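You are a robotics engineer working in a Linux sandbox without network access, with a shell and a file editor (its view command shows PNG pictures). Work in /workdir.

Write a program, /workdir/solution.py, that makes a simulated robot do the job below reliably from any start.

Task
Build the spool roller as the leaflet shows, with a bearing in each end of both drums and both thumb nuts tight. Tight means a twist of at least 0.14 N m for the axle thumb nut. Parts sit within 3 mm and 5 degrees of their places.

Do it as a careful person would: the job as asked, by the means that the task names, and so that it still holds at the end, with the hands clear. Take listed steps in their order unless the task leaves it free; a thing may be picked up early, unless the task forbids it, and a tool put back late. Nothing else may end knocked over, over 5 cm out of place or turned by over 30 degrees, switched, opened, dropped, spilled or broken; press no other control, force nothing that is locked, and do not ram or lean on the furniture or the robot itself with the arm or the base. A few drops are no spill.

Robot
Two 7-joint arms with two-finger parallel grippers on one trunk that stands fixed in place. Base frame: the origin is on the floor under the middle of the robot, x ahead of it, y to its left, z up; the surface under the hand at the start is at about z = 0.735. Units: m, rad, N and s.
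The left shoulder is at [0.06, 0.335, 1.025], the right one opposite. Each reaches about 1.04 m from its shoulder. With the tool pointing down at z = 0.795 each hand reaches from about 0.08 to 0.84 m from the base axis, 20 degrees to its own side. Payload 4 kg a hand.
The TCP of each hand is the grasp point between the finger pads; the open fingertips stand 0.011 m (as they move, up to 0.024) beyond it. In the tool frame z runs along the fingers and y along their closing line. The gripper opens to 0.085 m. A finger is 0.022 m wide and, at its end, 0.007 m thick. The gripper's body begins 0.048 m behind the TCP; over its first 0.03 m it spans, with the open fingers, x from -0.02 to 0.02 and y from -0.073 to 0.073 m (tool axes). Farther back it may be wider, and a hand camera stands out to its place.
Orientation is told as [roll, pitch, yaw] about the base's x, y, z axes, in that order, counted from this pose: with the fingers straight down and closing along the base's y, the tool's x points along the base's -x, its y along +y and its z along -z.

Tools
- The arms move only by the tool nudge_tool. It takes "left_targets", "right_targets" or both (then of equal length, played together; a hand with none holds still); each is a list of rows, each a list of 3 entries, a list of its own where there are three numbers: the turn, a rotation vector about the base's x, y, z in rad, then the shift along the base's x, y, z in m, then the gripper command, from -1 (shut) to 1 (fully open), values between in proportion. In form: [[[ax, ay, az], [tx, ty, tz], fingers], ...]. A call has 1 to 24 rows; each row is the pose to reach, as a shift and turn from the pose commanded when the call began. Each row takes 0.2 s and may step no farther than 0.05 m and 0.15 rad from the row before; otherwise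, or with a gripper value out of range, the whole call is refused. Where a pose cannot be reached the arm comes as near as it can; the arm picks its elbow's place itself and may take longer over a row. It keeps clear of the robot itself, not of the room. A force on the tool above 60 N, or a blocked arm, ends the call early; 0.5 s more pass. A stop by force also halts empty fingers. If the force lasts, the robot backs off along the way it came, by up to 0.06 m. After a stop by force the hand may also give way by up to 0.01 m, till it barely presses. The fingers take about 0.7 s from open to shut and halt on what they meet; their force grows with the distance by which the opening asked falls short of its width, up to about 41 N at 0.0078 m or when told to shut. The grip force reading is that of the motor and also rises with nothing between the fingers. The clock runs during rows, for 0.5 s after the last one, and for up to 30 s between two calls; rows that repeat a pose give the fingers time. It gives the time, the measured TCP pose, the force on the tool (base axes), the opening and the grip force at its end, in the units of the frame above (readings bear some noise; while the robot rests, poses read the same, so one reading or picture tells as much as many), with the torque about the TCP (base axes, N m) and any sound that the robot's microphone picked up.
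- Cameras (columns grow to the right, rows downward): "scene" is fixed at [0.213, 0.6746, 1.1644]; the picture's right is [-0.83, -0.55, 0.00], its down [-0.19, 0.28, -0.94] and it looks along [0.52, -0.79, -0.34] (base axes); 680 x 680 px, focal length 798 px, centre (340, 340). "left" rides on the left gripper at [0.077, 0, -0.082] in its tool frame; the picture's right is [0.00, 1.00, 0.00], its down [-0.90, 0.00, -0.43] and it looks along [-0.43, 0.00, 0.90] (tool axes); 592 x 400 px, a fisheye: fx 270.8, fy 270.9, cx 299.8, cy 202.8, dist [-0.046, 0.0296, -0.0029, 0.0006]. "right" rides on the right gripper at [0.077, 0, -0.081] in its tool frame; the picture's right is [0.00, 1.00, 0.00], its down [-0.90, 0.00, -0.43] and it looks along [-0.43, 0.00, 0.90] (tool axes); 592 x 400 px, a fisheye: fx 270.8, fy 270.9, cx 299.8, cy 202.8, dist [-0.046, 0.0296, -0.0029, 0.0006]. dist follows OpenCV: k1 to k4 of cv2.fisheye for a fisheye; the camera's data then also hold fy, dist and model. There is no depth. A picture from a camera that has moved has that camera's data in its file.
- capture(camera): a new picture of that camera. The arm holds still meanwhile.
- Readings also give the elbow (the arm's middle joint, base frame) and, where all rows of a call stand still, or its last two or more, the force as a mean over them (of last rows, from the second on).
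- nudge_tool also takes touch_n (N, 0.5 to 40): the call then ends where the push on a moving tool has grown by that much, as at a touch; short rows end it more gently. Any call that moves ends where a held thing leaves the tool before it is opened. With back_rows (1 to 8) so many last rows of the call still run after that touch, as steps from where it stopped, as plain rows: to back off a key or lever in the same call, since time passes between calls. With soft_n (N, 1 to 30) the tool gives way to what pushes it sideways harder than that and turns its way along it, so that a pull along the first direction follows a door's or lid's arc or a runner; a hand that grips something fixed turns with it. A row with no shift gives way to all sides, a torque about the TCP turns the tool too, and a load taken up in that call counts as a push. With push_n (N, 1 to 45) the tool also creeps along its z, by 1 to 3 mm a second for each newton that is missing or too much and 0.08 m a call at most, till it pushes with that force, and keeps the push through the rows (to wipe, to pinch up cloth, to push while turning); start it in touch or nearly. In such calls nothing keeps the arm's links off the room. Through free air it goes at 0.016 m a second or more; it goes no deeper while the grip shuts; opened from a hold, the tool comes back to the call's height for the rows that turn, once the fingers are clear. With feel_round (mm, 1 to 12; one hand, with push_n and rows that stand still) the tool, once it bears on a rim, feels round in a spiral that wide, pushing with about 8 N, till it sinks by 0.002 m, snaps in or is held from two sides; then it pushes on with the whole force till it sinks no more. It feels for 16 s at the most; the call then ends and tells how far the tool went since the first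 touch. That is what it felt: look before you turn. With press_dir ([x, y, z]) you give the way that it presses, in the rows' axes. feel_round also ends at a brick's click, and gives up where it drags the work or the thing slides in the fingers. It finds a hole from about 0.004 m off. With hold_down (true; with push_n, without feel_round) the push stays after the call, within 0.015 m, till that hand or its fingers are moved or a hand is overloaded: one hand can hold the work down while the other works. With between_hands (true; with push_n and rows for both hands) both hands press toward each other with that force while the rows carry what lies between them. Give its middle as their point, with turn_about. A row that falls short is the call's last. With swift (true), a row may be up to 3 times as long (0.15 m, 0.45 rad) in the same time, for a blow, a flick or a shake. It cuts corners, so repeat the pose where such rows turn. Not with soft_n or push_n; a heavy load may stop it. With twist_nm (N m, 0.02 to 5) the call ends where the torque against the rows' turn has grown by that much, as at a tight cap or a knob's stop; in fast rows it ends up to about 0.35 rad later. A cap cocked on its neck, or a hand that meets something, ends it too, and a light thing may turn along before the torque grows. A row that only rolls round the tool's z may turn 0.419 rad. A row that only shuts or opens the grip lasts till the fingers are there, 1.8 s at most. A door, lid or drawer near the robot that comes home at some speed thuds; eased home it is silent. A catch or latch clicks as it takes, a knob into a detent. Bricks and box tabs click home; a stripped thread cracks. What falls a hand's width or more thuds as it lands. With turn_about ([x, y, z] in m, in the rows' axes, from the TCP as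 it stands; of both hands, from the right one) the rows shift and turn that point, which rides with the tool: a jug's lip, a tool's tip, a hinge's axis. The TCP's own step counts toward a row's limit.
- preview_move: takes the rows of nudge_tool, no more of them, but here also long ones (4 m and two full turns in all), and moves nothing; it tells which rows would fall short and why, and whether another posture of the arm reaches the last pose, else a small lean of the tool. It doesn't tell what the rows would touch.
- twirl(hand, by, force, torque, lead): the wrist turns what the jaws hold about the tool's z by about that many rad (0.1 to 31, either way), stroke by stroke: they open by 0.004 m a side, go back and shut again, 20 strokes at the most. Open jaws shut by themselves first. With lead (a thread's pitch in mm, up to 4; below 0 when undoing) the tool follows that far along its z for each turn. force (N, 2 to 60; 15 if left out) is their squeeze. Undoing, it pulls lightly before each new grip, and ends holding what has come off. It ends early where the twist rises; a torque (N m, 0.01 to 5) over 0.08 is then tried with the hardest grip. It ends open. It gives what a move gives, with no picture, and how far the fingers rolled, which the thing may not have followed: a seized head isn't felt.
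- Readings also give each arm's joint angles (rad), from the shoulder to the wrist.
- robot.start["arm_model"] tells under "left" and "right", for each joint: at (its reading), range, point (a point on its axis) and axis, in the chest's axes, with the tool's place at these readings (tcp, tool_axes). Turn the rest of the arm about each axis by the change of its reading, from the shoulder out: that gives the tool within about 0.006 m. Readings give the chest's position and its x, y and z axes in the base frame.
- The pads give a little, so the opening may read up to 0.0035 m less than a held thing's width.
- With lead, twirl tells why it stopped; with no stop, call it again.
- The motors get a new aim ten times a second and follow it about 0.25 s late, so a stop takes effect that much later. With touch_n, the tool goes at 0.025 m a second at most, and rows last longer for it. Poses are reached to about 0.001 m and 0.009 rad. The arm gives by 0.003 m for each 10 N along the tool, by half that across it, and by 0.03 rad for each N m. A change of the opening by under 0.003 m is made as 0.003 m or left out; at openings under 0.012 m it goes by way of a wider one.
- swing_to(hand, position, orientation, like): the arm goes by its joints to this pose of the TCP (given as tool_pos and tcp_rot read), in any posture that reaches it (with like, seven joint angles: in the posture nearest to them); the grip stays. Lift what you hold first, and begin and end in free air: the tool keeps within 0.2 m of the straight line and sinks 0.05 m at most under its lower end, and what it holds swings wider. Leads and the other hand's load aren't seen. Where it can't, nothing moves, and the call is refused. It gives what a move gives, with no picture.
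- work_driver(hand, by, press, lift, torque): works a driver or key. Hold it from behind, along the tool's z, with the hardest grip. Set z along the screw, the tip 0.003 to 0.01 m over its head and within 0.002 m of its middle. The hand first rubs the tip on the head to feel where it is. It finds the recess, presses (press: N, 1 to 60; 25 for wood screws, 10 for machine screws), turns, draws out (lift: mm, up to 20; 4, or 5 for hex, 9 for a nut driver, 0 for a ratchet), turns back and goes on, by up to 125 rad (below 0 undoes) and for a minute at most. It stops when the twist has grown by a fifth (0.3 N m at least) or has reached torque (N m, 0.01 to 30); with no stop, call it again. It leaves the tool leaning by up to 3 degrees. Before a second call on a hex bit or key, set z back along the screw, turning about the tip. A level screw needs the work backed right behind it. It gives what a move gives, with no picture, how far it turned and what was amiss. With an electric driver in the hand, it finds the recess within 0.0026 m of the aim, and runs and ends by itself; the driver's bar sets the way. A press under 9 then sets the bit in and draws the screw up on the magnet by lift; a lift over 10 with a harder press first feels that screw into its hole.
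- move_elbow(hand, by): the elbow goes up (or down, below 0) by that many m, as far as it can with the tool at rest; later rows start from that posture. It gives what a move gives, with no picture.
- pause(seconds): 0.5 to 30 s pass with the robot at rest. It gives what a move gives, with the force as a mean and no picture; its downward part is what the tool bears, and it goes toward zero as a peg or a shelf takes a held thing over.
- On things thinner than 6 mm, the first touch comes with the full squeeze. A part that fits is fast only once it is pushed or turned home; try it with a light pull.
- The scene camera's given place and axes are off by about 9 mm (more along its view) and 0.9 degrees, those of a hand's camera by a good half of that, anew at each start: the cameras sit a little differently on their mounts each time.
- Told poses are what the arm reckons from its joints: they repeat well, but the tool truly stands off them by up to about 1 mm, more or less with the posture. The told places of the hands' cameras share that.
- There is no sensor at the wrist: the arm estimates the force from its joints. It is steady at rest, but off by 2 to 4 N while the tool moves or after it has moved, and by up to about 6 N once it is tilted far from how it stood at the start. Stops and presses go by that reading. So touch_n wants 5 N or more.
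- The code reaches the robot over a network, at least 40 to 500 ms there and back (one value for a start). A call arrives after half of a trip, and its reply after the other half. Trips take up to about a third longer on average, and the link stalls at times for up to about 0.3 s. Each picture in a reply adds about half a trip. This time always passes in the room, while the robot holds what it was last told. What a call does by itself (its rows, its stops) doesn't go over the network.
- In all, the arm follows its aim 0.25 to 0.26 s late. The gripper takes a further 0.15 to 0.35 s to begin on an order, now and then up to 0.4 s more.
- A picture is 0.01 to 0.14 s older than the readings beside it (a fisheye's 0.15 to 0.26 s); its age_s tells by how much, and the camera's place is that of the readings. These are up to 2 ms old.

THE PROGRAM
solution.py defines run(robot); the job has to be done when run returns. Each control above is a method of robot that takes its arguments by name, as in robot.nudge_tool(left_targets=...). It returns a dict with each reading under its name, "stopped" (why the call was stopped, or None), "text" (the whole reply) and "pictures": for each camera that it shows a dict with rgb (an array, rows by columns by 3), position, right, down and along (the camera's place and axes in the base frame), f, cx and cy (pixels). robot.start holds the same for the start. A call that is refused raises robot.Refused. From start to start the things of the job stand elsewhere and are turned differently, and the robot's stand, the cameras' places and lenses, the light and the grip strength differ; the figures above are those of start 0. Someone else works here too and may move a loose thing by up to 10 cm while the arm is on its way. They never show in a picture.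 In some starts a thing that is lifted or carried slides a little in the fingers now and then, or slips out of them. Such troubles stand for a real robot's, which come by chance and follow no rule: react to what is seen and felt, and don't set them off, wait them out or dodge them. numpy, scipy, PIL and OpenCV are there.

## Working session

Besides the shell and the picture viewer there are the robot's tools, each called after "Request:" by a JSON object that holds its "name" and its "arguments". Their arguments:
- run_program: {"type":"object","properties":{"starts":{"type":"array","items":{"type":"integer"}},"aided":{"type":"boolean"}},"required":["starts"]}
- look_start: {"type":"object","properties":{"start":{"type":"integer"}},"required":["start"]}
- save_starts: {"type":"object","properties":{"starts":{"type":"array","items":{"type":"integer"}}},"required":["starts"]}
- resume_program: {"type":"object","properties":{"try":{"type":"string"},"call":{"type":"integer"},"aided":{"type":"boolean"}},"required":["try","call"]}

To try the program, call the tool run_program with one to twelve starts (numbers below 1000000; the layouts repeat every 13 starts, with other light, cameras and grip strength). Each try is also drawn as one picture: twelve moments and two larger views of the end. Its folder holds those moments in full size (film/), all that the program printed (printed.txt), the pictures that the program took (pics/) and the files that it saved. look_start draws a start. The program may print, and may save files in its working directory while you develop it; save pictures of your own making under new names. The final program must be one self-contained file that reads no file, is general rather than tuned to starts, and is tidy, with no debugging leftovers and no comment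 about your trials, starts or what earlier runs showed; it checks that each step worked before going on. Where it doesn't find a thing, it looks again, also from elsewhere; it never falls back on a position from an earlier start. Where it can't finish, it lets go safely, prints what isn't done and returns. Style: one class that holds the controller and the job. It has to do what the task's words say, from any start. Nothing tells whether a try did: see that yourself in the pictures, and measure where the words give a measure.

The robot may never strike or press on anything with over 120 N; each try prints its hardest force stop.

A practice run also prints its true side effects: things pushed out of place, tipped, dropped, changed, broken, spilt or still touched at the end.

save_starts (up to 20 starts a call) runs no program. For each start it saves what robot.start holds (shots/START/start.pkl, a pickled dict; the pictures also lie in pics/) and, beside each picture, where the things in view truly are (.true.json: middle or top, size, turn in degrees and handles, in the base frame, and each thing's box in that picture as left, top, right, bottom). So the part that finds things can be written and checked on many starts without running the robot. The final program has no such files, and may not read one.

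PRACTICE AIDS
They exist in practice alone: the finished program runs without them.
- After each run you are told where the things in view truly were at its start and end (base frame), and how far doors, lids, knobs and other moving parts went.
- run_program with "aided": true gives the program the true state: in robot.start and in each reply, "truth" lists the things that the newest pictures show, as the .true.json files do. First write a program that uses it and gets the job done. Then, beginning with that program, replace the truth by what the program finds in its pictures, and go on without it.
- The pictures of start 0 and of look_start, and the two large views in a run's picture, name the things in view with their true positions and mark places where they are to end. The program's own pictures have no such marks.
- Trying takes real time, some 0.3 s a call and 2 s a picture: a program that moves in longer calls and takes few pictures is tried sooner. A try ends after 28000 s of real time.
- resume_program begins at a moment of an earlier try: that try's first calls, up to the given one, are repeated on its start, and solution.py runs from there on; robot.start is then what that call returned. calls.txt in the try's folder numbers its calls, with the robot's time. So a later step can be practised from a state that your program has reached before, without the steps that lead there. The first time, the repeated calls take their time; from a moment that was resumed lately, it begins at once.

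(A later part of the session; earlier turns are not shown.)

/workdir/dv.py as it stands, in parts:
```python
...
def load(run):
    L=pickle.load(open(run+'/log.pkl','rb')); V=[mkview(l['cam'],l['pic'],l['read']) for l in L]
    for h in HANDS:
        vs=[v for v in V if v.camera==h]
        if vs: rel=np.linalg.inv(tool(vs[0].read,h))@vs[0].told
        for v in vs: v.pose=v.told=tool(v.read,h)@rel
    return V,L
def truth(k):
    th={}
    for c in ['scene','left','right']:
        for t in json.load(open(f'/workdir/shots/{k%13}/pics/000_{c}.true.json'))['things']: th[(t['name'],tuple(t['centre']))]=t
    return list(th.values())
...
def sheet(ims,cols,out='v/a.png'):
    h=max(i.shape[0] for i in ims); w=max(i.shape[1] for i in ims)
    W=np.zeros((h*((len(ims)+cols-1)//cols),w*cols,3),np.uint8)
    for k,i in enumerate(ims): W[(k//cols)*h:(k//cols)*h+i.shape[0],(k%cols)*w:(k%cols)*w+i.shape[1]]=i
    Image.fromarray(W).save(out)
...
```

View /workdir/start0/pics/000_scene.png

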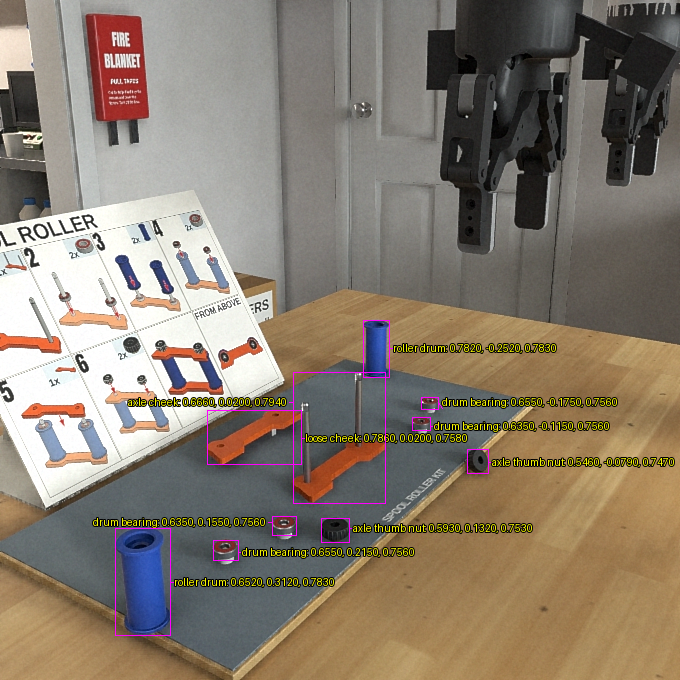

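```bash
cd /workdir && cat lib.py && cat solution.py && cat > t8.py <<'E'
from dv import *
for k in range(13):
    print('layout',k)
    for t in sorted(truth(k),key=lambda t:t['name']):
        if t['name'] in('axle thumb nut','roller drum'): print('  ',{a:b for a,b in t.items() if a not in('box','size','name')} )
print([ (t['name'],t['centre'],t.get('size'),t.get('yaw')) for t in truth(0)])
E
python t8.py
```

```text
import numpy as np, pickle
from scipy.spatial.transform import Rotation as Rot
R0=np.diag([-1.,1,-1]); UP=np.array([0,0,1.])
def ori(az,tilt):
    a,t=np.radians([az,tilt]); d=np.array([np.cos(a),np.sin(a),0])
    x=np.cos(t)*d+np.sin(t)*UP; z=np.sin(t)*d-np.cos(t)*UP
    return np.column_stack([x,np.cross(z,x),z])
def rv(w): return Rot.from_rotvec(w).as_matrix()
def lg(R): return Rot.from_matrix(R).as_rotvec()
def G(w): return float(np.clip(w/0.0425-1,-1,1))
np.set_printoptions(suppress=True,precision=4,linewidth=200)
class X:
    def __init__(s,robot):
        s.r=robot; s.last=robot.start; s.log=[]
        s.g={h:(G(s.last[h+'_grip_width']) if s.last[h+'_finger_force']<10 else -1.) for h in('left','right')}
        s.cmd={h:s.pose(h) for h in ('left','right')}
    def pose(s,h):
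        return np.array(s.last[h+'_tool_pos']), Rot.from_euler('xyz',s.last[h+'_tcp_rot']).as_matrix()@R0
    def rep(s,h,tag=''):
        L=s.last
        print(tag,h,'t',L['time'],'p',np.array(L[h+'_tool_pos']),'F',L[h+'_force'],'T',L[h+'_torque'],'w',L[h+'_grip_width'],'f',L[h+'_finger_force'],(L['stopped'] or '')[:90],
              {k:v for k,v in L.items() if not k.startswith(('left','right','chest','stopped')) and k not in('text','time','stopped','truth','pictures')} or '')
    def path(s,h,poses,g=None,step=0.04,hold=0,quiet=False,rstep=0.14,**kw):
        p0,Ra=s.cmd[h]
        if g is not None: s.g[h]=g
        seq=[]; pa,Rb=p0,Ra
        for p,R in poses:
            p=np.array(p,float); d=p-pa; w=lg(R@Rb.T)
            n=int(max(1,np.ceil(np.linalg.norm(d)/step),np.ceil(np.linalg.norm(w)/rstep)))
            seq+=[(pa+d*(i+1)/n,rv(w*(i+1)/n)@Rb) for i in range(n)]
            pa,Rb=p,R
        seq+=[seq[-1]]*hold
        while seq:
            part,seq=seq[:20],seq[20:]
            p0,Ra=s.cmd[h]
            rows=[[list(lg(R@Ra.T)),list(p-p0),s.g[h]] for p,R in part]
            s.last=s.r.nudge_tool(**{h+'_targets':rows},**kw)
            if s.last['stopped'] or any(k in kw for k in('push_n','soft_n')):
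                s.cmd[h]=s.pose(h); break
            s.cmd[h]=part[-1]
        p1,R1=s.pose(h)
        if not quiet: s.rep(h,'err %s %s'%(np.round((p1-pa)*1e3,1),np.round(lg(R1@Rb.T),3)))
    def go(s,h,p,R=None,**kw):
        s.path(h,[(p,s.cmd[h][1] if R is None else R)],**kw)
    def at(s,h,pt,R,off,**kw): s.go(h,np.array(pt)-R@np.array(off),R,**kw)
    def grip(s,h,w):
        s.g[h]=G(w); s.last=s.r.nudge_tool(**{h+'_targets':[[[0,0,0],[0,0,0],s.g[h]]]}); s.rep(h,'grip')
    def cap(s,c,names=(),near=None):
        if c!='scene': s.last=s.r.pause(seconds=0.5)
        r=s.r.capture(camera=c); pic=r['pictures'][c]
        s.log.append(dict(cam=c,pic=pic,read={k:v for k,v in s.last.items() if k not in('pictures','text')},truth=r.get('truth')))
        for t in r.get('truth') or []:
            if any(n in t['name'] for n in names) or (near is not None and np.hypot(*(np.array(t['centre'][:2])-near[:2]))<0.065): print('   ',t['name'],t['centre'],t['yaw'],t['tilt'],t['foot_top_z'])
        return r
    def save(s): pickle.dump(s.log,open('log.pkl','wb'))
    def turn_round(s,h,p):
        sg=1 if h=='left' else -1
        p0=s.cmd[h][0]; p=np.array(p)
        s.path(h,[(p0+(p-p0)*k/4,ori(180+sg*40*k,0)) for k in range(1,5)])
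import sys,os,json; sys.path.insert(0,'/workdir')
from lib import *
def run(robot):
    k=int(os.getcwd().split('start')[-1])%13
    th={}
    for c in ['scene','left','right']:
        for t in json.load(open(f'/workdir/shots/{k}/pics/000_{c}.true.json'))['things']: th[(t['name'],tuple(t['centre']))]=t
    th=list(th.values())
    x=X(robot)
    pickle.dump(robot.start,open('start.pkl','wb'))
    ac=np.array([t['centre'] for t in th if t['name']=='axle cheek'][0])
    nuts=[t for t in th if 'nut' in t['name']]
    for h,sg in(('left',1),('right',-1)):
        p0=x.cmd[h][0]
        p=np.array([min(ac[0],0.66)-0.01,ac[1]+sg*0.09,0.885])
        if k==4: p=np.array([0.66,0.04 if sg>0 else -0.15,0.885])
        if h=='left':
            r=robot.preview_move(left_targets=[[[0,0,0],list(p-p0),1],[[0,0,0],[0.6,0,0],1]]); print({a:b for a,b in r.items() if a!='pictures'})
            r=robot.preview_move(left_targets=[[[0,0,0],[0,0,-0.02],1],[[0,0,-1.5],[0,0,-0.02],1]]); print({a:b for a,b in r.items() if a!='pictures'})
            r=robot.preview_move(left_targets=[[[0,0,0],[0,0,-0.02],1]]); print({a:b for a,b in r.items() if a!='pictures'})
        x.path(h,[([p[0],p[1],p0[2]],ori(180,0)),(p,ori(180,0))]); x.cap(h)
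        for a in(70,140,210):
            x.go(h,p,ori(180+sg*a,0)); x.cap(h); print(x.last[h+'_joint angles'],x.last[h+'_elbow'])
        off=[0,0,0.019]
        for pt in([ac[0]+(0.03 if k!=4 else -0.03),ac[1]+sg*0.06,0.88],[ac[0],ac[1]+sg*0.2,0.89]):
            x.at(h,pt,ori(-sg*20,37),off); x.cap(h); print(x.last[h+'_joint angles'],x.last[h+'_elbow'])
        for t in nuts:
            c=np.array(t['centre'])
            if (c[1]-ac[1])*sg>0 and k!=11:
                x.at(h,[c[0],c[1],0.88],ori(-sg*20,37),off,g=G(0.05)); x.cap(h)
                if k!=4 and c[0]<0.6:
                    x.at(h,[c[0],c[1],0.80],ori(-sg*20,37),off); x.cap(h)
                    R=ori(-sg*10,58); x.at(h,c-R[:,2]*0.06,R,off); x.cap(h); print(x.last[h+'_joint angles'],x.last[h+'_elbow'])
                    x.at(h,[c[0],c[1],0.80],ori(-sg*10,0),off); x.cap(h)
                    x.at(h,[c[0],c[1],0.89],ori(-sg*10,0),off)
        x.at(h,[ac[0]-0.03,ac[1]+sg*0.33,0.93],ori(-sg*10,20),off)
    x.cap('scene')
    x.save()
layout 0
   {'centre': [0.593, 0.132, 0.753], 'yaw': 152.0, 'tilt': 0, 'foot_top_z': [0.746, 0.76]}
   {'centre': [0.546, -0.079, 0.747], 'yaw': -108.0, 'tilt': 61, 'foot_top_z': [0.73, 0.763]}
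   {'centre': [0.652, 0.312, 0.783], 'yaw': 20.0, 'tilt': 0, 'foot_top_z': [0.746, 0.82]}
   {'centre': [0.782, -0.252, 0.783], 'yaw': 103.0, 'tilt': 0, 'foot_top_z': [0.746, 0.82]}
layout 1
   {'centre': [0.546, 0.097, 0.746], 'yaw': 113.0, 'tilt': 51, 'foot_top_z': [0.729, 0.764]}
   {'centre': [0.591, -0.098, 0.753], 'yaw': -4.0, 'tilt': 0, 'foot_top_z': [0.746, 0.76]}
   {'centre': [0.713, 0.207, 0.783], 'yaw': -113.0, 'tilt': 0, 'foot_top_z': [0.746, 0.82]}
   {'centre': [0.706, -0.254, 0.783], 'yaw': -140.0, 'tilt': 0, 'foot_top_z': [0.746, 0.82]}
layout 2
   {'centre': [0.674, 0.161, 0.753], 'yaw': 25.0, 'tilt': 0, 'foot_top_z': [0.746, 0.76]}
   {'centre': [0.547, -0.037, 0.746], 'yaw': 120.0, 'tilt': 55, 'foot_top_z': [0.728, 0.765]}
   {'centre': [0.702, 0.287, 0.783], 'yaw': -9.0, 'tilt': 0, 'foot_top_z': [0.746, 0.82]}
   {'centre': [0.648, -0.244, 0.783], 'yaw': 167.0, 'tilt': 0, 'foot_top_z': [0.746, 0.82]}
layout 3
   {'centre': [0.547, 0.131, 0.746], 'yaw': -82.0, 'tilt': 57, 'foot_top_z': [0.73, 0.763]}
   {'centre': [0.578, -0.107, 0.753], 'yaw': 141.0, 'tilt': 0, 'foot_top_z': [0.746, 0.76]}
   {'centre': [0.696, 0.287, 0.783], 'yaw': 135.0, 'tilt': 0, 'foot_top_z': [0.746, 0.82]}
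   {'centre': [0.776, -0.23, 0.783], 'yaw': 25.0, 'tilt': 0, 'foot_top_z': [0.746, 0.82]}
layout 4
   {'centre': [0.842, -0.205, 0.753], 'yaw': -102.0, 'tilt': 0, 'foot_top_z': [0.746, 0.76]}
   {'centre': [0.69, 0.052, 0.753], 'yaw': 90.0, 'tilt': 0, 'foot_top_z': [0.746, 0.76]}
   {'centre': [0.59, -0.293, 0.783], 'yaw': -139.0, 'tilt': 0, 'foot_top_z': [0.746, 0.82]}
   {'centre': [0.62, 0.125, 0.783], 'yaw': -31.0, 'tilt': 0, 'foot_top_z': [0.746, 0.82]}
layout 5
   {'centre': [0.582, 0.114, 0.753], 'yaw': -73.0, 'tilt': 0, 'foot_top_z': [0.746, 0.76]}
   {'centre': [0.562, -0.103, 0.753], 'yaw': -90.0, 'tilt': 0, 'foot_top_z': [0.746, 0.76]}
   {'centre': [0.577, 0.248, 0.783], 'yaw': -91.0, 'tilt': 0, 'foot_top_z': [0.746, 0.82]}
   {'centre': [0.773, -0.237, 0.783], 'yaw': 52.0, 'tilt': 0, 'foot_top_z': [0.746, 0.82]}
layout 6
   {'centre': [0.578, 0.142, 0.753], 'yaw': -110.0, 'tilt': 0, 'foot_top_z': [0.746, 0.76]}
   {'centre': [0.524, -0.05, 0.742], 'yaw': -164.0, 'tilt': 180, 'foot_top_z': [0.735, 0.749]}
   {'centre': [0.801, 0.174, 0.783], 'yaw': 90.0, 'tilt': 0, 'foot_top_z': [0.746, 0.82]}
   {'centre': [0.65, -0.239, 0.783], 'yaw': 69.0, 'tilt': 0, 'foot_top_z': [0.746, 0.82]}
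layout 7
   {'centre': [0.687, 0.134, 0.753], 'yaw': -78.0, 'tilt': 0, 'foot_top_z': [0.746, 0.76]}
   {'centre': [0.541, -0.069, 0.747], 'yaw': 100.0, 'tilt': 90, 'foot_top_z': [0.732, 0.762]}
   {'centre': [0.785, 0.256, 0.783], 'yaw': 130.0, 'tilt': 0, 'foot_top_z': [0.746, 0.82]}
   {'centre': [0.652, -0.247, 0.783], 'yaw': -118.0, 'tilt': 0, 'foot_top_z': [0.746, 0.82]}
layout 8
   {'centre': [0.591, 0.183, 0.753], 'yaw': 126.0, 'tilt': 0, 'foot_top_z': [0.746, 0.76]}
   {'centre': [0.547, -0.132, 0.747], 'yaw': -47.0, 'tilt': 55, 'foot_top_z': [0.729, 0.765]}
   {'centre': [0.678, 0.309, 0.783], 'yaw': 53.0, 'tilt': 0, 'foot_top_z': [0.746, 0.82]}
   {'centre': [0.694, -0.241, 0.783], 'yaw': -65.0, 'tilt': 0, 'foot_top_z': [0.746, 0.82]}
layout 9
   {'centre': [0.528, 0.144, 0.742], 'yaw': -133.0, 'tilt': 180, 'foot_top_z': [0.735, 0.749]}
   {'centre': [0.594, -0.079, 0.753], 'yaw': -159.0, 'tilt': 0, 'foot_top_z': [0.746, 0.76]}
   {'centre': [0.779, 0.176, 0.783], 'yaw': 75.0, 'tilt': 0, 'foot_top_z': [0.746, 0.82]}
   {'centre': [0.75, -0.224, 0.783], 'yaw': -111.0, 'tilt': 0, 'foot_top_z': [0.746, 0.82]}
layout 10
   {'centre': [0.736, 0.125, 0.753], 'yaw': 102.0, 'tilt': 0, 'foot_top_z': [0.746, 0.76]}
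   {'centre': [0.584, -0.108, 0.753], 'yaw': 162.0, 'tilt': 0, 'foot_top_z': [0.746, 0.76]}
   {'centre': [0.723, 0.305, 0.783], 'yaw': -168.0, 'tilt': 0, 'foot_top_z': [0.746, 0.82]}
   {'centre': [0.682, -0.231, 0.783], 'yaw': -74.0, 'tilt': 0, 'foot_top_z': [0.746, 0.82]}
layout 11
   {'centre': [0.537, 0.017, 0.753], 'yaw': -125.0, 'tilt': 0, 'foot_top_z': [0.746, 0.76]}
   {'centre': [0.673, -0.066, 0.753], 'yaw': -27.0, 'tilt': 0, 'foot_top_z': [0.746, 0.76]}
   {'centre': [0.712, 0.248, 0.783], 'yaw': -8.0, 'tilt': 0, 'foot_top_z': [0.746, 0.82]}
   {'centre': [0.753, -0.202, 0.783], 'yaw': -67.0, 'tilt': 0, 'foot_top_z': [0.746, 0.82]}
layout 12
   {'centre': [0.575, 0.184, 0.753], 'yaw': -144.0, 'tilt': 0, 'foot_top_z': [0.746, 0.76]}
   {'centre': [0.596, -0.049, 0.753], 'yaw': -39.0, 'tilt': 0, 'foot_top_z': [0.746, 0.76]}
   {'centre': [0.814, 0.18, 0.783], 'yaw': 11.0, 'tilt': 0, 'foot_top_z': [0.746, 0.82]}
   {'centre': [0.602, -0.26, 0.783], 'yaw': -59.0, 'tilt': 0, 'foot_top_z': [0.746, 0.82]}
[('drum bearing', [0.635, 0.155, 0.756], [0.022, 0.022, 0.007], -90.0), ('roller drum', [0.652, 0.312, 0.783], [0.036, 0.036, 0.074], 20.0), ('drum bearing', [0.655, 0.215, 0.756], [0.022, 0.022, 0.007], -90.0), ('drum bearing', [0.635, -0.115, 0.756], [0.022, 0.022, 0.007], -90.0), ('roller drum', [0.782, -0.252, 0.783], [0.036, 0.036, 0.074], 103.0), ('drum bearing', [0.655, -0.175, 0.756], [0.022, 0.022, 0.007], -90.0), ('loose cheek', [0.786, 0.02, 0.758], [0.146, 0.038, 0.007], -90.0), ('axle thumb nut', [0.593, 0.132, 0.753], [0.025, 0.025, 0.014], 152.0), ('axle thumb nut', [0.546, -0.079, 0.747], [0.025, 0.025, 0.014], -108.0), ('axle cheek', [0.666, 0.02, 0.794], [0.146, 0.038, 0.096], -90.0)]
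```

```bash
cd /workdir && ls runs runs/011_start10 && python -c "
import pickle
s=pickle.load(open('shots/4/start.pkl','rb'))
for j in s['arm_model']['left']['joints'] if 'joints' in s['arm_model']['left'] else [s['arm_model']['left']]: print(j)
print([k for k in s])
for k in list(range(15))+[17,19,20,1304]:
    s=pickle.load(open(f'shots/{k}/start.pkl','rb')); print(k,s['left_tool_pos'],s['left_elbow'],s['left_joint angles'][6],s['right_tool_pos'],s['right_elbow'],s['right_joint angles'][6],s['chest position'],s['pictures']['scene']['position'])
"; cat runs/011_start10/printed.txt | cut -c1-260 | tail -40
```

```text
runs:
002_start10
003_start10
005_start10
006_start10
007_start10
008_start10
009_start10
010_start10
011_start10
012_start26
012_start27
012_start30
012_start32
012_start33
012_start37

runs/011_start10:
calls.txt
film
film.png
log.pkl
pics
printed.txt
solution.py
{'at': [-0.0192, 0.56496, -0.65223, 1.37148, 0.34174, 1.31842, 2.4953], 'range': [[-3.05433, 3.05433], [-2.19911, 2.19911], [-3.05433, 3.05433], [0.03491, 2.53073], [-3.05433, 3.05433], [-2.04204, 2.04204], [-3.05433, 3.05433]], 'point': [[0.06, 0.33, -0.1284], [0.0599, 0.3354, 0.0], [0.1724, 0.3439, 0.1777], [0.2819, 0.3409, 0.3574], [0.4403, 0.2149, 0.3074], [0.5223, 0.1533, 0.281], [0.5221, 0.153, 0.1135]], 'axis': [[0.0, 0.0, -1.0], [-0.0192, 0.9998, 0.0], [0.5354, 0.0103, 0.8446], [0.4974, 0.8044, -0.325], [0.7751, -0.5803, -0.2499], [0.5991, 0.8006, -0.0007], [-0.0005, -0.0005, -1.0]], 'slides': [False, False, False, False, False, False, False], 'tcp': [0.522, 0.153, -0.0285], 'tool_axes': [[-1.0, -0.0038, 0.0005], [-0.0038, 1.0, -0.0005], [-0.0005, -0.0005, -1.0]]}
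['stopped', 'text', 'time', 'left_tool_pos', 'left_tcp_rot', 'left_force', 'left_torque', 'left_grip_width', 'left_finger_force', 'left_joint angles', 'left_elbow', 'right_tool_pos', 'right_tcp_rot', 'right_force', 'right_torque', 'right_grip_width', 'right_finger_force', 'right_joint angles', 'right_elbow', 'chest position', 'chest axes', 'pictures', 'arm_model']
0 [0.4268, 0.1723, 1.0647] [0.1659, 0.3391, 1.4321] 2.594 [0.431, -0.1584, 1.0669] [0.1859, -0.3509, 1.426] 2.491 [0.0001, -0.0, 1.0248] [0.213  0.6746 1.1644]
1 [0.4818, 0.2515, 1.0282] [0.1979, 0.36, 1.4211] 2.8 [0.4375, -0.1409, 1.0485] [0.2019, -0.3399, 1.4209] 2.461 [-0.0002, -0.0001, 1.0249] [ 0.2742 -0.6589  1.1786]
2 [0.5059, 0.1992, 1.0236] [0.301, 0.4368, 1.353] 2.299 [0.4411, -0.1291, 1.0522] [0.207, -0.331, 1.4191] 2.452 [-0.0001, -0.0001, 1.0247] [ 0.3498 -0.7106  1.1116]
3 [0.4852, 0.2438, 1.0633] [0.2081, 0.387, 1.4151] 2.674 [0.5176, -0.1658, 1.0002] [0.2778, -0.3559, 1.384] 2.494 [0.0001, -0.0001, 1.0248] [ 0.4638 -0.7281  1.0506]
4 [0.5219, 0.1532, 0.9965] [0.2819, 0.3411, 1.382] 2.496 [0.4483, -0.3073, 1.0611] [0.211, -0.5139, 1.372] 2.442 [-0.0, -0.0001, 1.0248] [1.4958 0.7688 1.1808]
5 [0.4227, 0.1814, 1.0948] [0.1509, 0.338, 1.435] 2.641 [0.4202, -0.187, 1.0868] [0.1618, -0.364, 1.4321] 2.56 [0.0002, -0.0, 1.0249] [ 0.4287 -0.6935  1.2028]
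6 [0.4335, 0.1532, 1.0884] [0.1839, 0.3429, 1.4268] 2.513 [0.4418, -0.1273, 1.0803] [0.1961, -0.321, 1.423] 2.494 [0.0001, 0.0001, 1.0249] [ 0.2505 -0.655   1.1784]
7 [0.4979, 0.2164, 1.0613] [0.2329, 0.381, 1.4051] 2.609 [0.4407, -0.1304, 1.078] [0.1998, -0.3289, 1.4218] 2.473 [-0.0001, 0.0, 1.0248] [0.5295 0.7684 1.0628]
8 [0.4165, 0.1954, 1.0833] [0.1381, 0.334, 1.4381] 2.702 [0.439, -0.1344, 1.0784] [0.203, -0.3388, 1.4211] 2.45 [0.0001, -0.0003, 1.0249] [0.2704 0.7076 1.0678]
9 [0.4826, 0.2497, 0.9984] [0.2109, 0.3669, 1.4161] 2.756 [0.4866, -0.2425, 1.0373] [0.24, -0.4331, 1.391] 2.498 [-0.0, 0.0, 1.0249] [0.449  0.6723 1.2352]
10 [0.4934, 0.2281, 1.0436] [0.209, 0.346, 1.4181] 2.77 [0.4226, -0.1824, 1.0766] [0.171, -0.3669, 1.429] 2.529 [0.0, -0.0001, 1.0245] [ 0.1485 -0.5463  1.0848]
11 [0.4308, 0.1606, 1.0992] [0.1651, 0.327, 1.4322] 2.601 [0.4268, -0.1715, 1.0595] [0.182, -0.3601, 1.4271] 2.508 [-0.0001, -0.0001, 1.0246] [ 0.3758 -0.7198  1.0988]
12 [0.5086, 0.1911, 1.0506] [0.2431, 0.354, 1.4031] 2.615 [0.4176, -0.1929, 1.0929] [0.1569, -0.368, 1.433] 2.571 [-0.0001, 0.0002, 1.0247] [0.4768 0.7371 1.0848]
13 [0.4062, 0.2149, 1.094] [0.1991, 0.451, 1.403] 2.309 [0.4276, -0.1688, 1.0964] [0.1772, -0.3571, 1.428] 2.519 [-0.0001, 0.0001, 1.0247] [0.3684 0.7346 1.2129]
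14 [0.4983, 0.2173, 1.0256] [0.227, 0.358, 1.41] 2.683 [0.4314, -0.1578, 1.0853] [0.1869, -0.354, 1.425] 2.491 [0.0001, 0.0001, 1.0248] [ 0.4222 -0.7608  1.0979]
17 [0.5026, 0.207, 1.026] [0.239, 0.3648, 1.4041] 2.62 [0.4533, -0.2999, 1.0738] [0.2089, -0.498, 1.3811] 2.478 [-0.0001, -0.0001, 1.0246] [ 1.203  -0.6863  1.2161]
19 [0.5092, 0.1904, 1.0072] [0.2739, 0.3888, 1.3818] 2.461 [0.4994, -0.2141, 1.0121] [0.261, -0.4079, 1.3861] 2.477 [-0.0002, -0.0, 1.0247] [0.1228 0.5568 1.081 ]
20 [0.487, 0.241, 0.9961] [0.221, 0.3719, 1.411] 2.709 [0.4284, -0.1669, 1.0864] [0.18, -0.3571, 1.4269] 2.513 [0.0, 0.0, 1.0249] [ 0.4217 -0.6997  1.1946]
1304 [0.5157, 0.1719, 1.0244] [0.2672, 0.3569, 1.3898] 2.52 [0.498, -0.217, 1.0191] [0.2551, -0.4071, 1.3901] 2.499 [0.0001, -0.0002, 1.0248] [ 1.044  -0.7602  1.204 ]
grip right t 326.3 p [ 0.6677 -0.0319  0.8653] F [-0.7, -1.6, -0.4] T [0.17, -0.01, 0.0] w 0.0452 f 0.0  
    axle thumb nut [0.664, -0.03, 0.844] 157.0 0 [0.837, 0.851]
    axle cheek [0.659, 0.02, 0.794] -89.0 0 [0.746, 0.843]
err [-0.3  0.5  0.7] [-0.001  0.002  0.005] right t 330.0 p [ 0.6642 -0.0315  0.8667] F [-1.2, -0.8, -0.5] T [0.12, -0.19, -0.12] w 0.0452 f 0.0  
open t 330.0 yaw -1.304 p [0.6642, -0.0315, 0.8667] F [-1.2, -0.8, -0.5] T [0.12, -0.19, -0.12] LF [-1.7, 3.5, 2.6] LT [-0.05, -0.29, 0.19] w 0.0452  []
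grip right t 331.9 p [ 0.6641 -0.0314  0.8662] F [-1.5, -1.3, 0.2] T [0.1, -0.19, -0.05] w 0.0244 f 37.4  
shut t 331.9 yaw -1.302 p [0.6641, -0.0314, 0.8662] F [-1.5, -1.3, 0.2] T [0.1, -0.19, -0.05] LF [-1.9, 3.7, 2.6] LT [-0.01, -0.35, 0.25] w 0.0244  []
    axle thumb nut [0.664, -0.03, 0.844] 157.0 0 [0.837, 0.851]
    axle cheek [0.659, 0.02, 0.794] -89.0 0 [0.746, 0.843]
0 t 334.0 yaw -1.333 p [0.6636, -0.0308, 0.8663] F [-1.1, -0.2, 0.3] T [-0.06, 0.06, 0.24] LF [0.3, 3.1, 2.5] LT [0.04, -0.42, 0.47] w 0.0244  []
1 t 334.8 yaw -1.37 p [0.6625, -0.0304, 0.8662] F [-3.2, -0.7, 0.3] T [0.03, 0.17, 0.4] LF [1.5, 2.8, 2.3] LT [-0.08, -0.22, 0.53] w 0.0244  []
2 t 335.6 yaw -1.408 p [0.662, -0.0307, 0.8662] F [-2.8, -1.1, 1.1] T [0.02, 0.08, 0.4] LF [1.7, 2.8, 2.3] LT [-0.11, -0.37, 0.52] w 0.0244  []
3 t 336.4 yaw -1.449 p [0.6625, -0.0311, 0.8662] F [-3.5, -3.2, -0.2] T [0.21, 0.14, 0.39] LF [1.8, 2.7, 2.4] LT [-0.08, -0.29, 0.51] w 0.0248  []
    axle thumb nut [0.662, -0.029, 0.844] 153.0 1 [0.837, 0.851]
    axle cheek [0.66, 0.021, 0.794] -92.0 1 [0.746, 0.843]
4 t 338.6 yaw -1.493 p [0.6623, -0.0315, 0.8662] F [-4.1, -1.8, 2.4] T [0.04, 0.16, 0.33] LF [1.5, 2.9, 2.3] LT [-0.11, -0.32, 0.52] w 0.0248  []
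5 t 339.4 yaw -1.534 p [0.6624, -0.0319, 0.8662] F [-4.8, -2.3, 1.5] T [0.08, 0.01, 0.3] LF [1.4, 3.2, 2.3] LT [-0.11, -0.33, 0.51] w 0.0248  []
6 t 340.2 yaw -1.574 p [0.6626, -0.032, 0.8662] F [-4.6, -2.1, 0.7] T [-0.09, 0.05, 0.19] LF [1.3, 3.4, 2.3] LT [-0.12, -0.29, 0.53] w 0.0248  []
7 t 341.0 yaw -1.616 p [0.6629, -0.0318, 0.866] F [-3.1, -1.7, 2.1] T [-0.06, 0.11, 0.16] LF [0.8, 3.4, 2.3] LT [-0.11, -0.32, 0.5] w 0.0244  []
    axle thumb nut [0.663, -0.029, 0.844] 154.0 1 [0.837, 0.851]
    axle cheek [0.66, 0.021, 0.794] -92.0 1 [0.746, 0.843]
8 t 343.1 yaw -1.662 p [0.6632, -0.0318, 0.866] F [-3.7, -1.5, 1.5] T [-0.08, 0.06, 0.12] LF [0.3, 4.2, 2.3] LT [-0.13, -0.18, 0.47] w 0.0244  []
9 t 343.9 yaw -1.696 p [0.6633, -0.0316, 0.8661] F [-2.8, -1.3, 0.9] T [-0.14, -0.02, 0.25] LF [0.0, 4.3, 2.4] LT [-0.15, -0.2, 0.44] w 0.0239  []
10 t 344.7 yaw -1.731 p [0.6633, -0.0314, 0.866] F [-3.7, -1.3, 1.1] T [-0.1, -0.14, 0.23] LF [0.3, 4.1, 2.4] LT [-0.13, -0.17, 0.43] w 0.0239  []
11 t 345.6 yaw -1.77 p [0.6629, -0.0313, 0.866] F [-4.5, -1.1, -0.2] T [-0.04, -0.05, 0.35] LF [1.4, 3.9, 2.5] LT [-0.13, -0.15, 0.45] w 0.0239  []
    axle thumb nut [0.663, -0.029, 0.844] 154.0 1 [0.837, 0.851]
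    axle cheek [0.659, 0.021, 0.794] -91.0 1 [0.746, 0.843]
12 t 347.8 yaw -1.81 p [0.6624, -0.031, 0.8661] F [-4.3, -1.8, 1.1] T [0.05, 0.08, 0.42] LF [1.9, 3.7, 2.6] LT [0.01, -0.13, 0.36] w 0.0239  []
13 t 348.7 yaw -1.85 p [0.662, -0.0308, 0.866] F [-4.4, -1.5, 1.0] T [0.27, -0.07, 0.4] LF [2.8, 3.9, 2.6] LT [0.05, -0.1, 0.5] w 0.0244  []
    axle thumb nut [0.662, -0.029, 0.844] 153.0 1 [0.837, 0.851]
    axle cheek [0.659, 0.021, 0.794] -92.0 1 [0.746, 0.843]
grip right t 351.3 p [ 0.6636 -0.031   0.8661] F [-0.7, 0.1, -0.1] T [-0.13, 0.06, -0.09] w 0.0452 f 0.0  
open t 351.3 yaw -1.868 p [0.6636, -0.031, 0.8661] F [-0.7, 0.1, -0.1] T [-0.13, 0.06, -0.09] LF [-2.4, 2.9, 1.4] LT [-0.16, -0.5, 0.31] w 0.0452  []
    axle thumb nut [0.663, -0.031, 0.844] 156.0 0 [0.837, 0.851]
    axle cheek [0.658, 0.019, 0.794] -90.0 0 [0.746, 0.843]
```

```bash
cd /workdir && cat runs/010_start10/solution.py; cut -c1-250 runs/010_start10/printed.txt | tail -70; sed -n 1,60p runs/009_start10/solution.py
```

```text
import sys; sys.path.insert(0,'/workdir')
from lib import *
Z=lambda z:np.array([0,0,z])
def run(robot):
    x=X(robot); T={}
    def cap(h,names=('axle cheek',)):
        r=x.cap(h); T['all']=r['truth']
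        for t in r['truth']:
            if t['name']=='axle cheek' or ('nut' in t['name'] and t['centre'][2]>0.8): print('   ',t['name'],t['centre'],t['yaw'],t['tilt'],t['foot_top_z'])
    h='left'; R=ori(-65,58); D=np.array([0.661,0.070,0.785]); od=[0,0,0.012]
    x.at(h,D-R[:,2]*0.15+Z(0.03),R,od,g=G(0.06))
    x.at(h,D-R[:,2]*0.05,R,od); cap(h)
    x.at(h,D,R,od,step=0.01); cap(h)
    x.grip(h,0); cap(h); x.cap('scene')
    h='right'; tot=0
    def roll(a,dz=0,**kw):
        p,R=x.cmd[h]; n=int(np.ceil(abs(a)/1.0))
        x.path(h,[(p+Z(dz*(i+1)/n),R@rv([0,0,a*(i+1)/n])) for i in range(n)],quiet=True,rstep=0.14 if a>0 else 0.4,**kw)
        L=x.last; print('roll',round(a,2),'t',L['time'],'q7',L['right_joint angles'][6],'p',L['right_tool_pos'],'F',L['right_force'],'T',L['right_torque'],'LF',L['left_force'],'w',L['right_grip_width'],(L['stopped'] or '')[:70],[k for k in L if 'sound' in k or 'hear' in k])
        return L['stopped']
    print(x.last['right_joint angles'])
    roll(2.8,-0.0005); cap(h)
    for k in range(5):
        x.grip(h,0.034); roll(-5.6); x.grip(h,0); 
        for j in range(4):
            st=roll(1.4,-0.00125*1.4/6.283,twist_nm=0.25)
            if st: break
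        cap(h)
        if st: break
    x.cap('scene')
    x.save()
err [-0.  -0.2  0.2] [ 0.002 -0.003 -0.001] left t 214.9 p [0.6029 0.1943 0.901 ] F [-0.4, 2.4, 0.8] T [-0.06, -0.27, 0.14] w 0.0601 f 0.0  
err [0.3 0.5 0.1] [ 0.     0.    -0.002] left t 216.9 p [0.6391 0.1182 0.818 ] F [-1.0, 3.0, 1.8] T [-0.23, -0.37, 0.33] w 0.0601 f 0.1  
    axle thumb nut [0.669, -0.031, 0.849] 160.0 0 [0.842, 0.856]
    axle cheek [0.661, 0.019, 0.795] -86.0 0 [0.746, 0.843]
err [ 0.3 -0.  -0.1] [ 0.  0. -0.] left t 220.1 p [0.657  0.0792 0.7913] F [-1.1, 3.3, 3.1] T [-0.05, -0.12, 0.3] w 0.0601 f 0.1  
    axle thumb nut [0.669, -0.031, 0.849] 160.0 0 [0.842, 0.856]
    axle cheek [0.661, 0.019, 0.795] -86.0 0 [0.746, 0.843]
grip left t 223.7 p [0.657  0.0794 0.7917] F [-0.8, 3.2, 3.4] T [-0.03, -0.12, 0.28] w 0.0295 f 37.5  
    axle thumb nut [0.669, -0.031, 0.849] 160.0 0 [0.842, 0.856]
    axle cheek [0.661, 0.019, 0.794] -86.0 0 [0.746, 0.843]
[0.426, 1.066, -0.099, 0.663, 0.089, 1.415, -0.141]
roll 2.8 t 230.6 q7 -2.777 p [0.6688, -0.0318, 0.8702] F [-1.3, -1.3, -0.4] T [0.12, -0.23, 0.0] LF [-0.9, 2.5, 3.0] w 0.0244  []
    axle thumb nut [0.669, -0.03, 0.848] -1.0 0 [0.841, 0.855]
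    axle cheek [0.662, 0.019, 0.794] -86.0 0 [0.746, 0.843]
grip right t 233.1 p [ 0.6689 -0.0318  0.8701] F [-1.4, -1.0, -0.5] T [0.11, -0.24, 0.02] w 0.034 f 0.0  
roll -5.6 t 239.1 q7 2.417 p [0.6692, -0.0322, 0.8701] F [-1.2, -0.6, -0.3] T [-0.07, -0.15, -0.07] LF [-1.4, 1.9, 2.6] w 0.034  []
grip right t 240.3 p [ 0.669  -0.0315  0.8699] F [-1.3, 0.1, -0.8] T [-0.04, -0.18, -0.02] w 0.0248 f 38.0  
roll 1.4 t 242.9 q7 1.072 p [0.6689, -0.0317, 0.8696] F [-0.9, -0.2, 1.4] T [0.05, 0.13, -0.04] LF [-1.2, 1.3, 3.0] w 0.0248  []
roll 1.4 t 245.5 q7 -0.278 p [0.6686, -0.0318, 0.8693] F [-0.6, 0.2, 0.2] T [-0.11, -0.09, -0.05] LF [-1.1, 1.2, 3.0] w 0.0248  []
roll 1.4 t 248.2 q7 -1.604 p [0.6688, -0.0318, 0.8689] F [-0.7, -1.2, -0.6] T [0.02, -0.02, 0.0] LF [-1.1, 1.2, 2.9] w 0.0248  []
roll 1.4 t 250.8 q7 -2.929 p [0.6687, -0.0318, 0.8687] F [-1.7, 0.2, 1.6] T [0.07, -0.01, -0.13] LF [-1.2, 1.2, 3.0] w 0.0248  []
    axle thumb nut [0.669, -0.031, 0.847] 38.0 0 [0.84, 0.854]
    axle cheek [0.661, 0.019, 0.794] -86.0 0 [0.746, 0.843]
grip right t 253.3 p [ 0.6687 -0.0318  0.8686] F [-0.9, -0.5, 1.7] T [0.04, -0.11, -0.11] w 0.0336 f 0.0  
roll -5.6 t 259.7 q7 2.409 p [0.6688, -0.0321, 0.8691] F [0.3, -0.8, -0.2] T [-0.03, 0.01, 0.02] LF [-1.3, 1.7, 2.7] w 0.0336  []
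grip right t 260.9 p [ 0.6689 -0.0317  0.8697] F [0.8, 1.2, 0.5] T [-0.14, -0.03, -0.03] w 0.0244 f 37.7  
roll 1.4 t 263.5 q7 1.054 p [0.6687, -0.0319, 0.8694] F [1.0, 0.8, 1.2] T [-0.07, 0.16, 0.05] LF [-1.1, 1.7, 3.2] w 0.0244  []
roll 1.4 t 266.2 q7 -0.288 p [0.6685, -0.0318, 0.8691] F [0.3, 0.0, 2.3] T [-0.05, -0.01, -0.03] LF [-1.1, 1.5, 3.0] w 0.0244  []
roll 1.4 t 268.8 q7 -1.611 p [0.6686, -0.0316, 0.8688] F [-0.1, -1.5, 2.7] T [0.2, -0.03, -0.1] LF [-1.1, 1.6, 3.1] w 0.0244  []
roll 1.4 t 272.6 q7 -2.934 p [0.6689, -0.0316, 0.8686] F [-0.6, -0.9, 3.0] T [0.15, -0.1, -0.01] LF [-1.2, 1.6, 3.1] w 0.0244  []
    axle thumb nut [0.669, -0.031, 0.846] 78.0 0 [0.839, 0.853]
    axle cheek [0.661, 0.019, 0.794] -86.0 0 [0.746, 0.843]
grip right t 275.1 p [ 0.6687 -0.0319  0.8678] F [-0.2, 0.0, 0.5] T [-0.02, -0.09, -0.08] w 0.0344 f 0.0  
roll -5.6 t 281.2 q7 2.388 p [0.6687, -0.0323, 0.868] F [-1.0, -1.1, 0.7] T [0.15, -0.01, -0.06] LF [-1.6, 1.2, 3.2] w 0.0344  []
grip right t 282.4 p [ 0.6688 -0.0318  0.868 ] F [-0.3, -0.2, 1.2] T [0.11, 0.04, -0.01] w 0.0239 f 38.5  
roll 1.4 t 285.1 q7 1.03 p [0.669, -0.0318, 0.8677] F [0.2, -0.1, -0.3] T [-0.07, 0.01, 0.06] LF [-1.3, 1.0, 3.4] w 0.0239  []
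roll 1.4 t 287.6 q7 -0.318 p [0.6686, -0.0318, 0.8674] F [-0.3, -0.9, -0.5] T [0.04, -0.15, -0.11] LF [-1.2, 1.1, 3.4] w 0.0239  []
roll 1.4 t 290.6 q7 -1.662 p [0.6687, -0.0315, 0.867] F [-0.4, -0.1, 0.2] T [0.01, -0.07, 0.0] LF [-1.5, 1.2, 3.3] w 0.0239  []
roll 1.4 t 293.3 q7 -2.99 p [0.6687, -0.0316, 0.8667] F [-0.6, -0.3, 1.2] T [-0.13, -0.02, -0.05] LF [-1.3, 1.1, 3.4] w 0.0239  []
    axle thumb nut [0.669, -0.031, 0.845] 117.0 0 [0.838, 0.852]
    axle cheek [0.661, 0.019, 0.794] -86.0 0 [0.746, 0.842]
grip right t 295.9 p [ 0.6687 -0.0315  0.8667] F [-0.4, 0.0, 1.2] T [-0.14, -0.04, -0.03] w 0.034 f 0.1  
roll -5.6 t 302.0 q7 2.382 p [0.6692, -0.0326, 0.8668] F [-1.2, -0.4, -0.8] T [-0.07, -0.18, 0.02] LF [-1.7, 1.5, 2.8] w 0.034  []
grip right t 303.2 p [ 0.6693 -0.0318  0.8667] F [-0.3, -0.5, -1.2] T [-0.02, -0.05, 0.06] w 0.0248 f 37.9  
roll 1.4 t 305.8 q7 1.023 p [0.6687, -0.0324, 0.8668] F [-1.1, 0.5, -0.1] T [-0.04, -0.02, -0.03] LF [-1.7, 1.6, 2.6] w 0.0248  []
roll 1.4 t 308.4 q7 -0.325 p [0.6688, -0.0315, 0.8662] F [0.1, 0.0, 0.5] T [-0.07, 0.12, -0.02] LF [-1.8, 1.5, 2.1] w 0.0248  []
roll 1.4 t 311.1 q7 -1.677 p [0.6689, -0.0317, 0.8659] F [-0.4, 0.8, -0.7] T [0.07, 0.05, 0.06] LF [-1.5, 1.0, 2.4] w 0.0248  []
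roll 1.4 t 314.1 q7 -2.988 p [0.6676, -0.0312, 0.8656] F [-3.2, -2.0, 1.0] T [0.13, 0.03, 0.27] LF [2.3, 1.4, 2.5] w 0.0248  []
    axle thumb nut [0.667, -0.03, 0.844] 157.0 1 [0.837, 0.851]
    axle cheek [0.661, 0.019, 0.794] -88.0 1 [0.746, 0.843]
grip right t 316.6 p [ 0.6691 -0.0325  0.8656] F [-0.6, -0.8, 1.0] T [-0.06, -0.01, 0.04] w 0.0344 f 0.0  
roll -5.6 t 322.7 q7 2.375 p [0.6692, -0.0325, 0.8652] F [-0.4, -2.6, 0.2] T [0.38, -0.01, -0.05] LF [-0.4, 2.5, 2.7] w 0.0344  []
grip right t 324.0 p [ 0.6689 -0.0319  0.8653] F [-0.8, -1.7, 0.5] T [0.25, -0.13, -0.01] w 0.0244 f 37.8  
roll 1.4 t 325.1 q7 2.211 p [0.6685, -0.0325, 0.8651] F [1.3, -1.8, 0.2] T [0.01, -0.05, -0.11] LF [-2.5, 3.5, 2.8] w 0.0239 stopped in row 3 (right hand): the torque grew by the amount asked; th []
    axle thumb nut [0.664, -0.031, 0.844] 158.0 0 [0.837, 0.851]
    axle cheek [0.659, 0.019, 0.794] -89.0 0 [0.746, 0.843]
import sys; sys.path.insert(0,'/workdir')
from lib import *
Z=lambda z:np.array([0,0,z])
def run(robot):
    x=X(robot); T={}
    def cap(h,names=('axle cheek',)):
        r=x.cap(h); T['all']=r['truth']
        for t in r['truth']:
            if t['name']=='axle cheek' or ('nut' in t['name'] and t['centre'][2]>0.8): print('   ',t['name'],t['centre'],t['yaw'],t['tilt'],t['foot_top_z'],{k:v for k,v in t.items() if k not in('name','centre','yaw','tilt','foot_top_z','size','box')})
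    h='right'
    for by in [2,3,6,10,10,10]:
        x.last=robot.twirl(hand=h,by=by,force=15,lead=1.25)
        x.rep(h,'twirl %s'%by); print(x.last['right_tcp_rot'],x.last['right_joint angles'][6]); cap(h)
    print(x.last['text'])
    x.save()
```

```bash
cd /workdir && cat t5.py | head -50; cat > t9.py <<'E'
from dv import *
import sys
M=pickle.load(open('mounts.pkl','rb'))
ims=[]
for k in (26,27,30,32,33,37):
    V,L=load(f'runs/012_start{k}')
    for i in (0,4): 
        ims.append(V[i].picture['rgb'])
sheet(ims,3)
E
python t9.py
```

```text
from dv import *
S0=core.SLIP.copy()
for s in (26,27,30,32,33,37):
    V,L=load(f'runs/012_start{s}')
    for h in HANDS:
        out=[]
        for mode in 'AB':
            vs=[v for v in V if v.camera==h]
            rel=np.linalg.inv(tool(vs[2].read,h))@vs[2].told
            for v in vs: v.pads=None; v.pose=v.told if mode=='A' else tool(v.read,h)@rel
            tt=[t for t in truth(s) if t['name'] in KIND and 'nut' not in t['name']]
            T=[tthing(t) for t in tt]; T0=[t.pose.copy() for t in T]
            core.SLIP=S0*0.01
            m=fit(T,vs,NONE,(20,12,8,5,3,2,2),HM)
            O=[]
            for v in vs:
                v.pose=v.pose@m
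                for t in T: O.append(edge_pulls(v,placed_edges(t.edges,t.pose),np.vstack([v.hands]+[placed(t.solids,t.pose) for t in T]),2)[2])
            O=np.concatenate(O); a=[(t.pose-p)[:2,3]*1e3 for t,p in zip(T,T0) if t.kind=='axle cheek'][0]
            out.append('%s std %.3f  cheek off %s'%(mode,O.std(),np.round(a,1)))
        # world-frame offset between the two
        from scipy.optimize import least_squares
        f=lambda x:np.concatenate([twist_between(nudged(tool(v.read,h),x[6:]*1e-3)@rel@nudged(np.eye(4),x[:6]*1e-3),v.told)*1e3 for v in vs])
        r=least_squares(f,np.zeros(12))
        print(s,h,out,np.round(r.x[6:],1),np.round(r.fun.reshape(-1,6).std(0),2))
```

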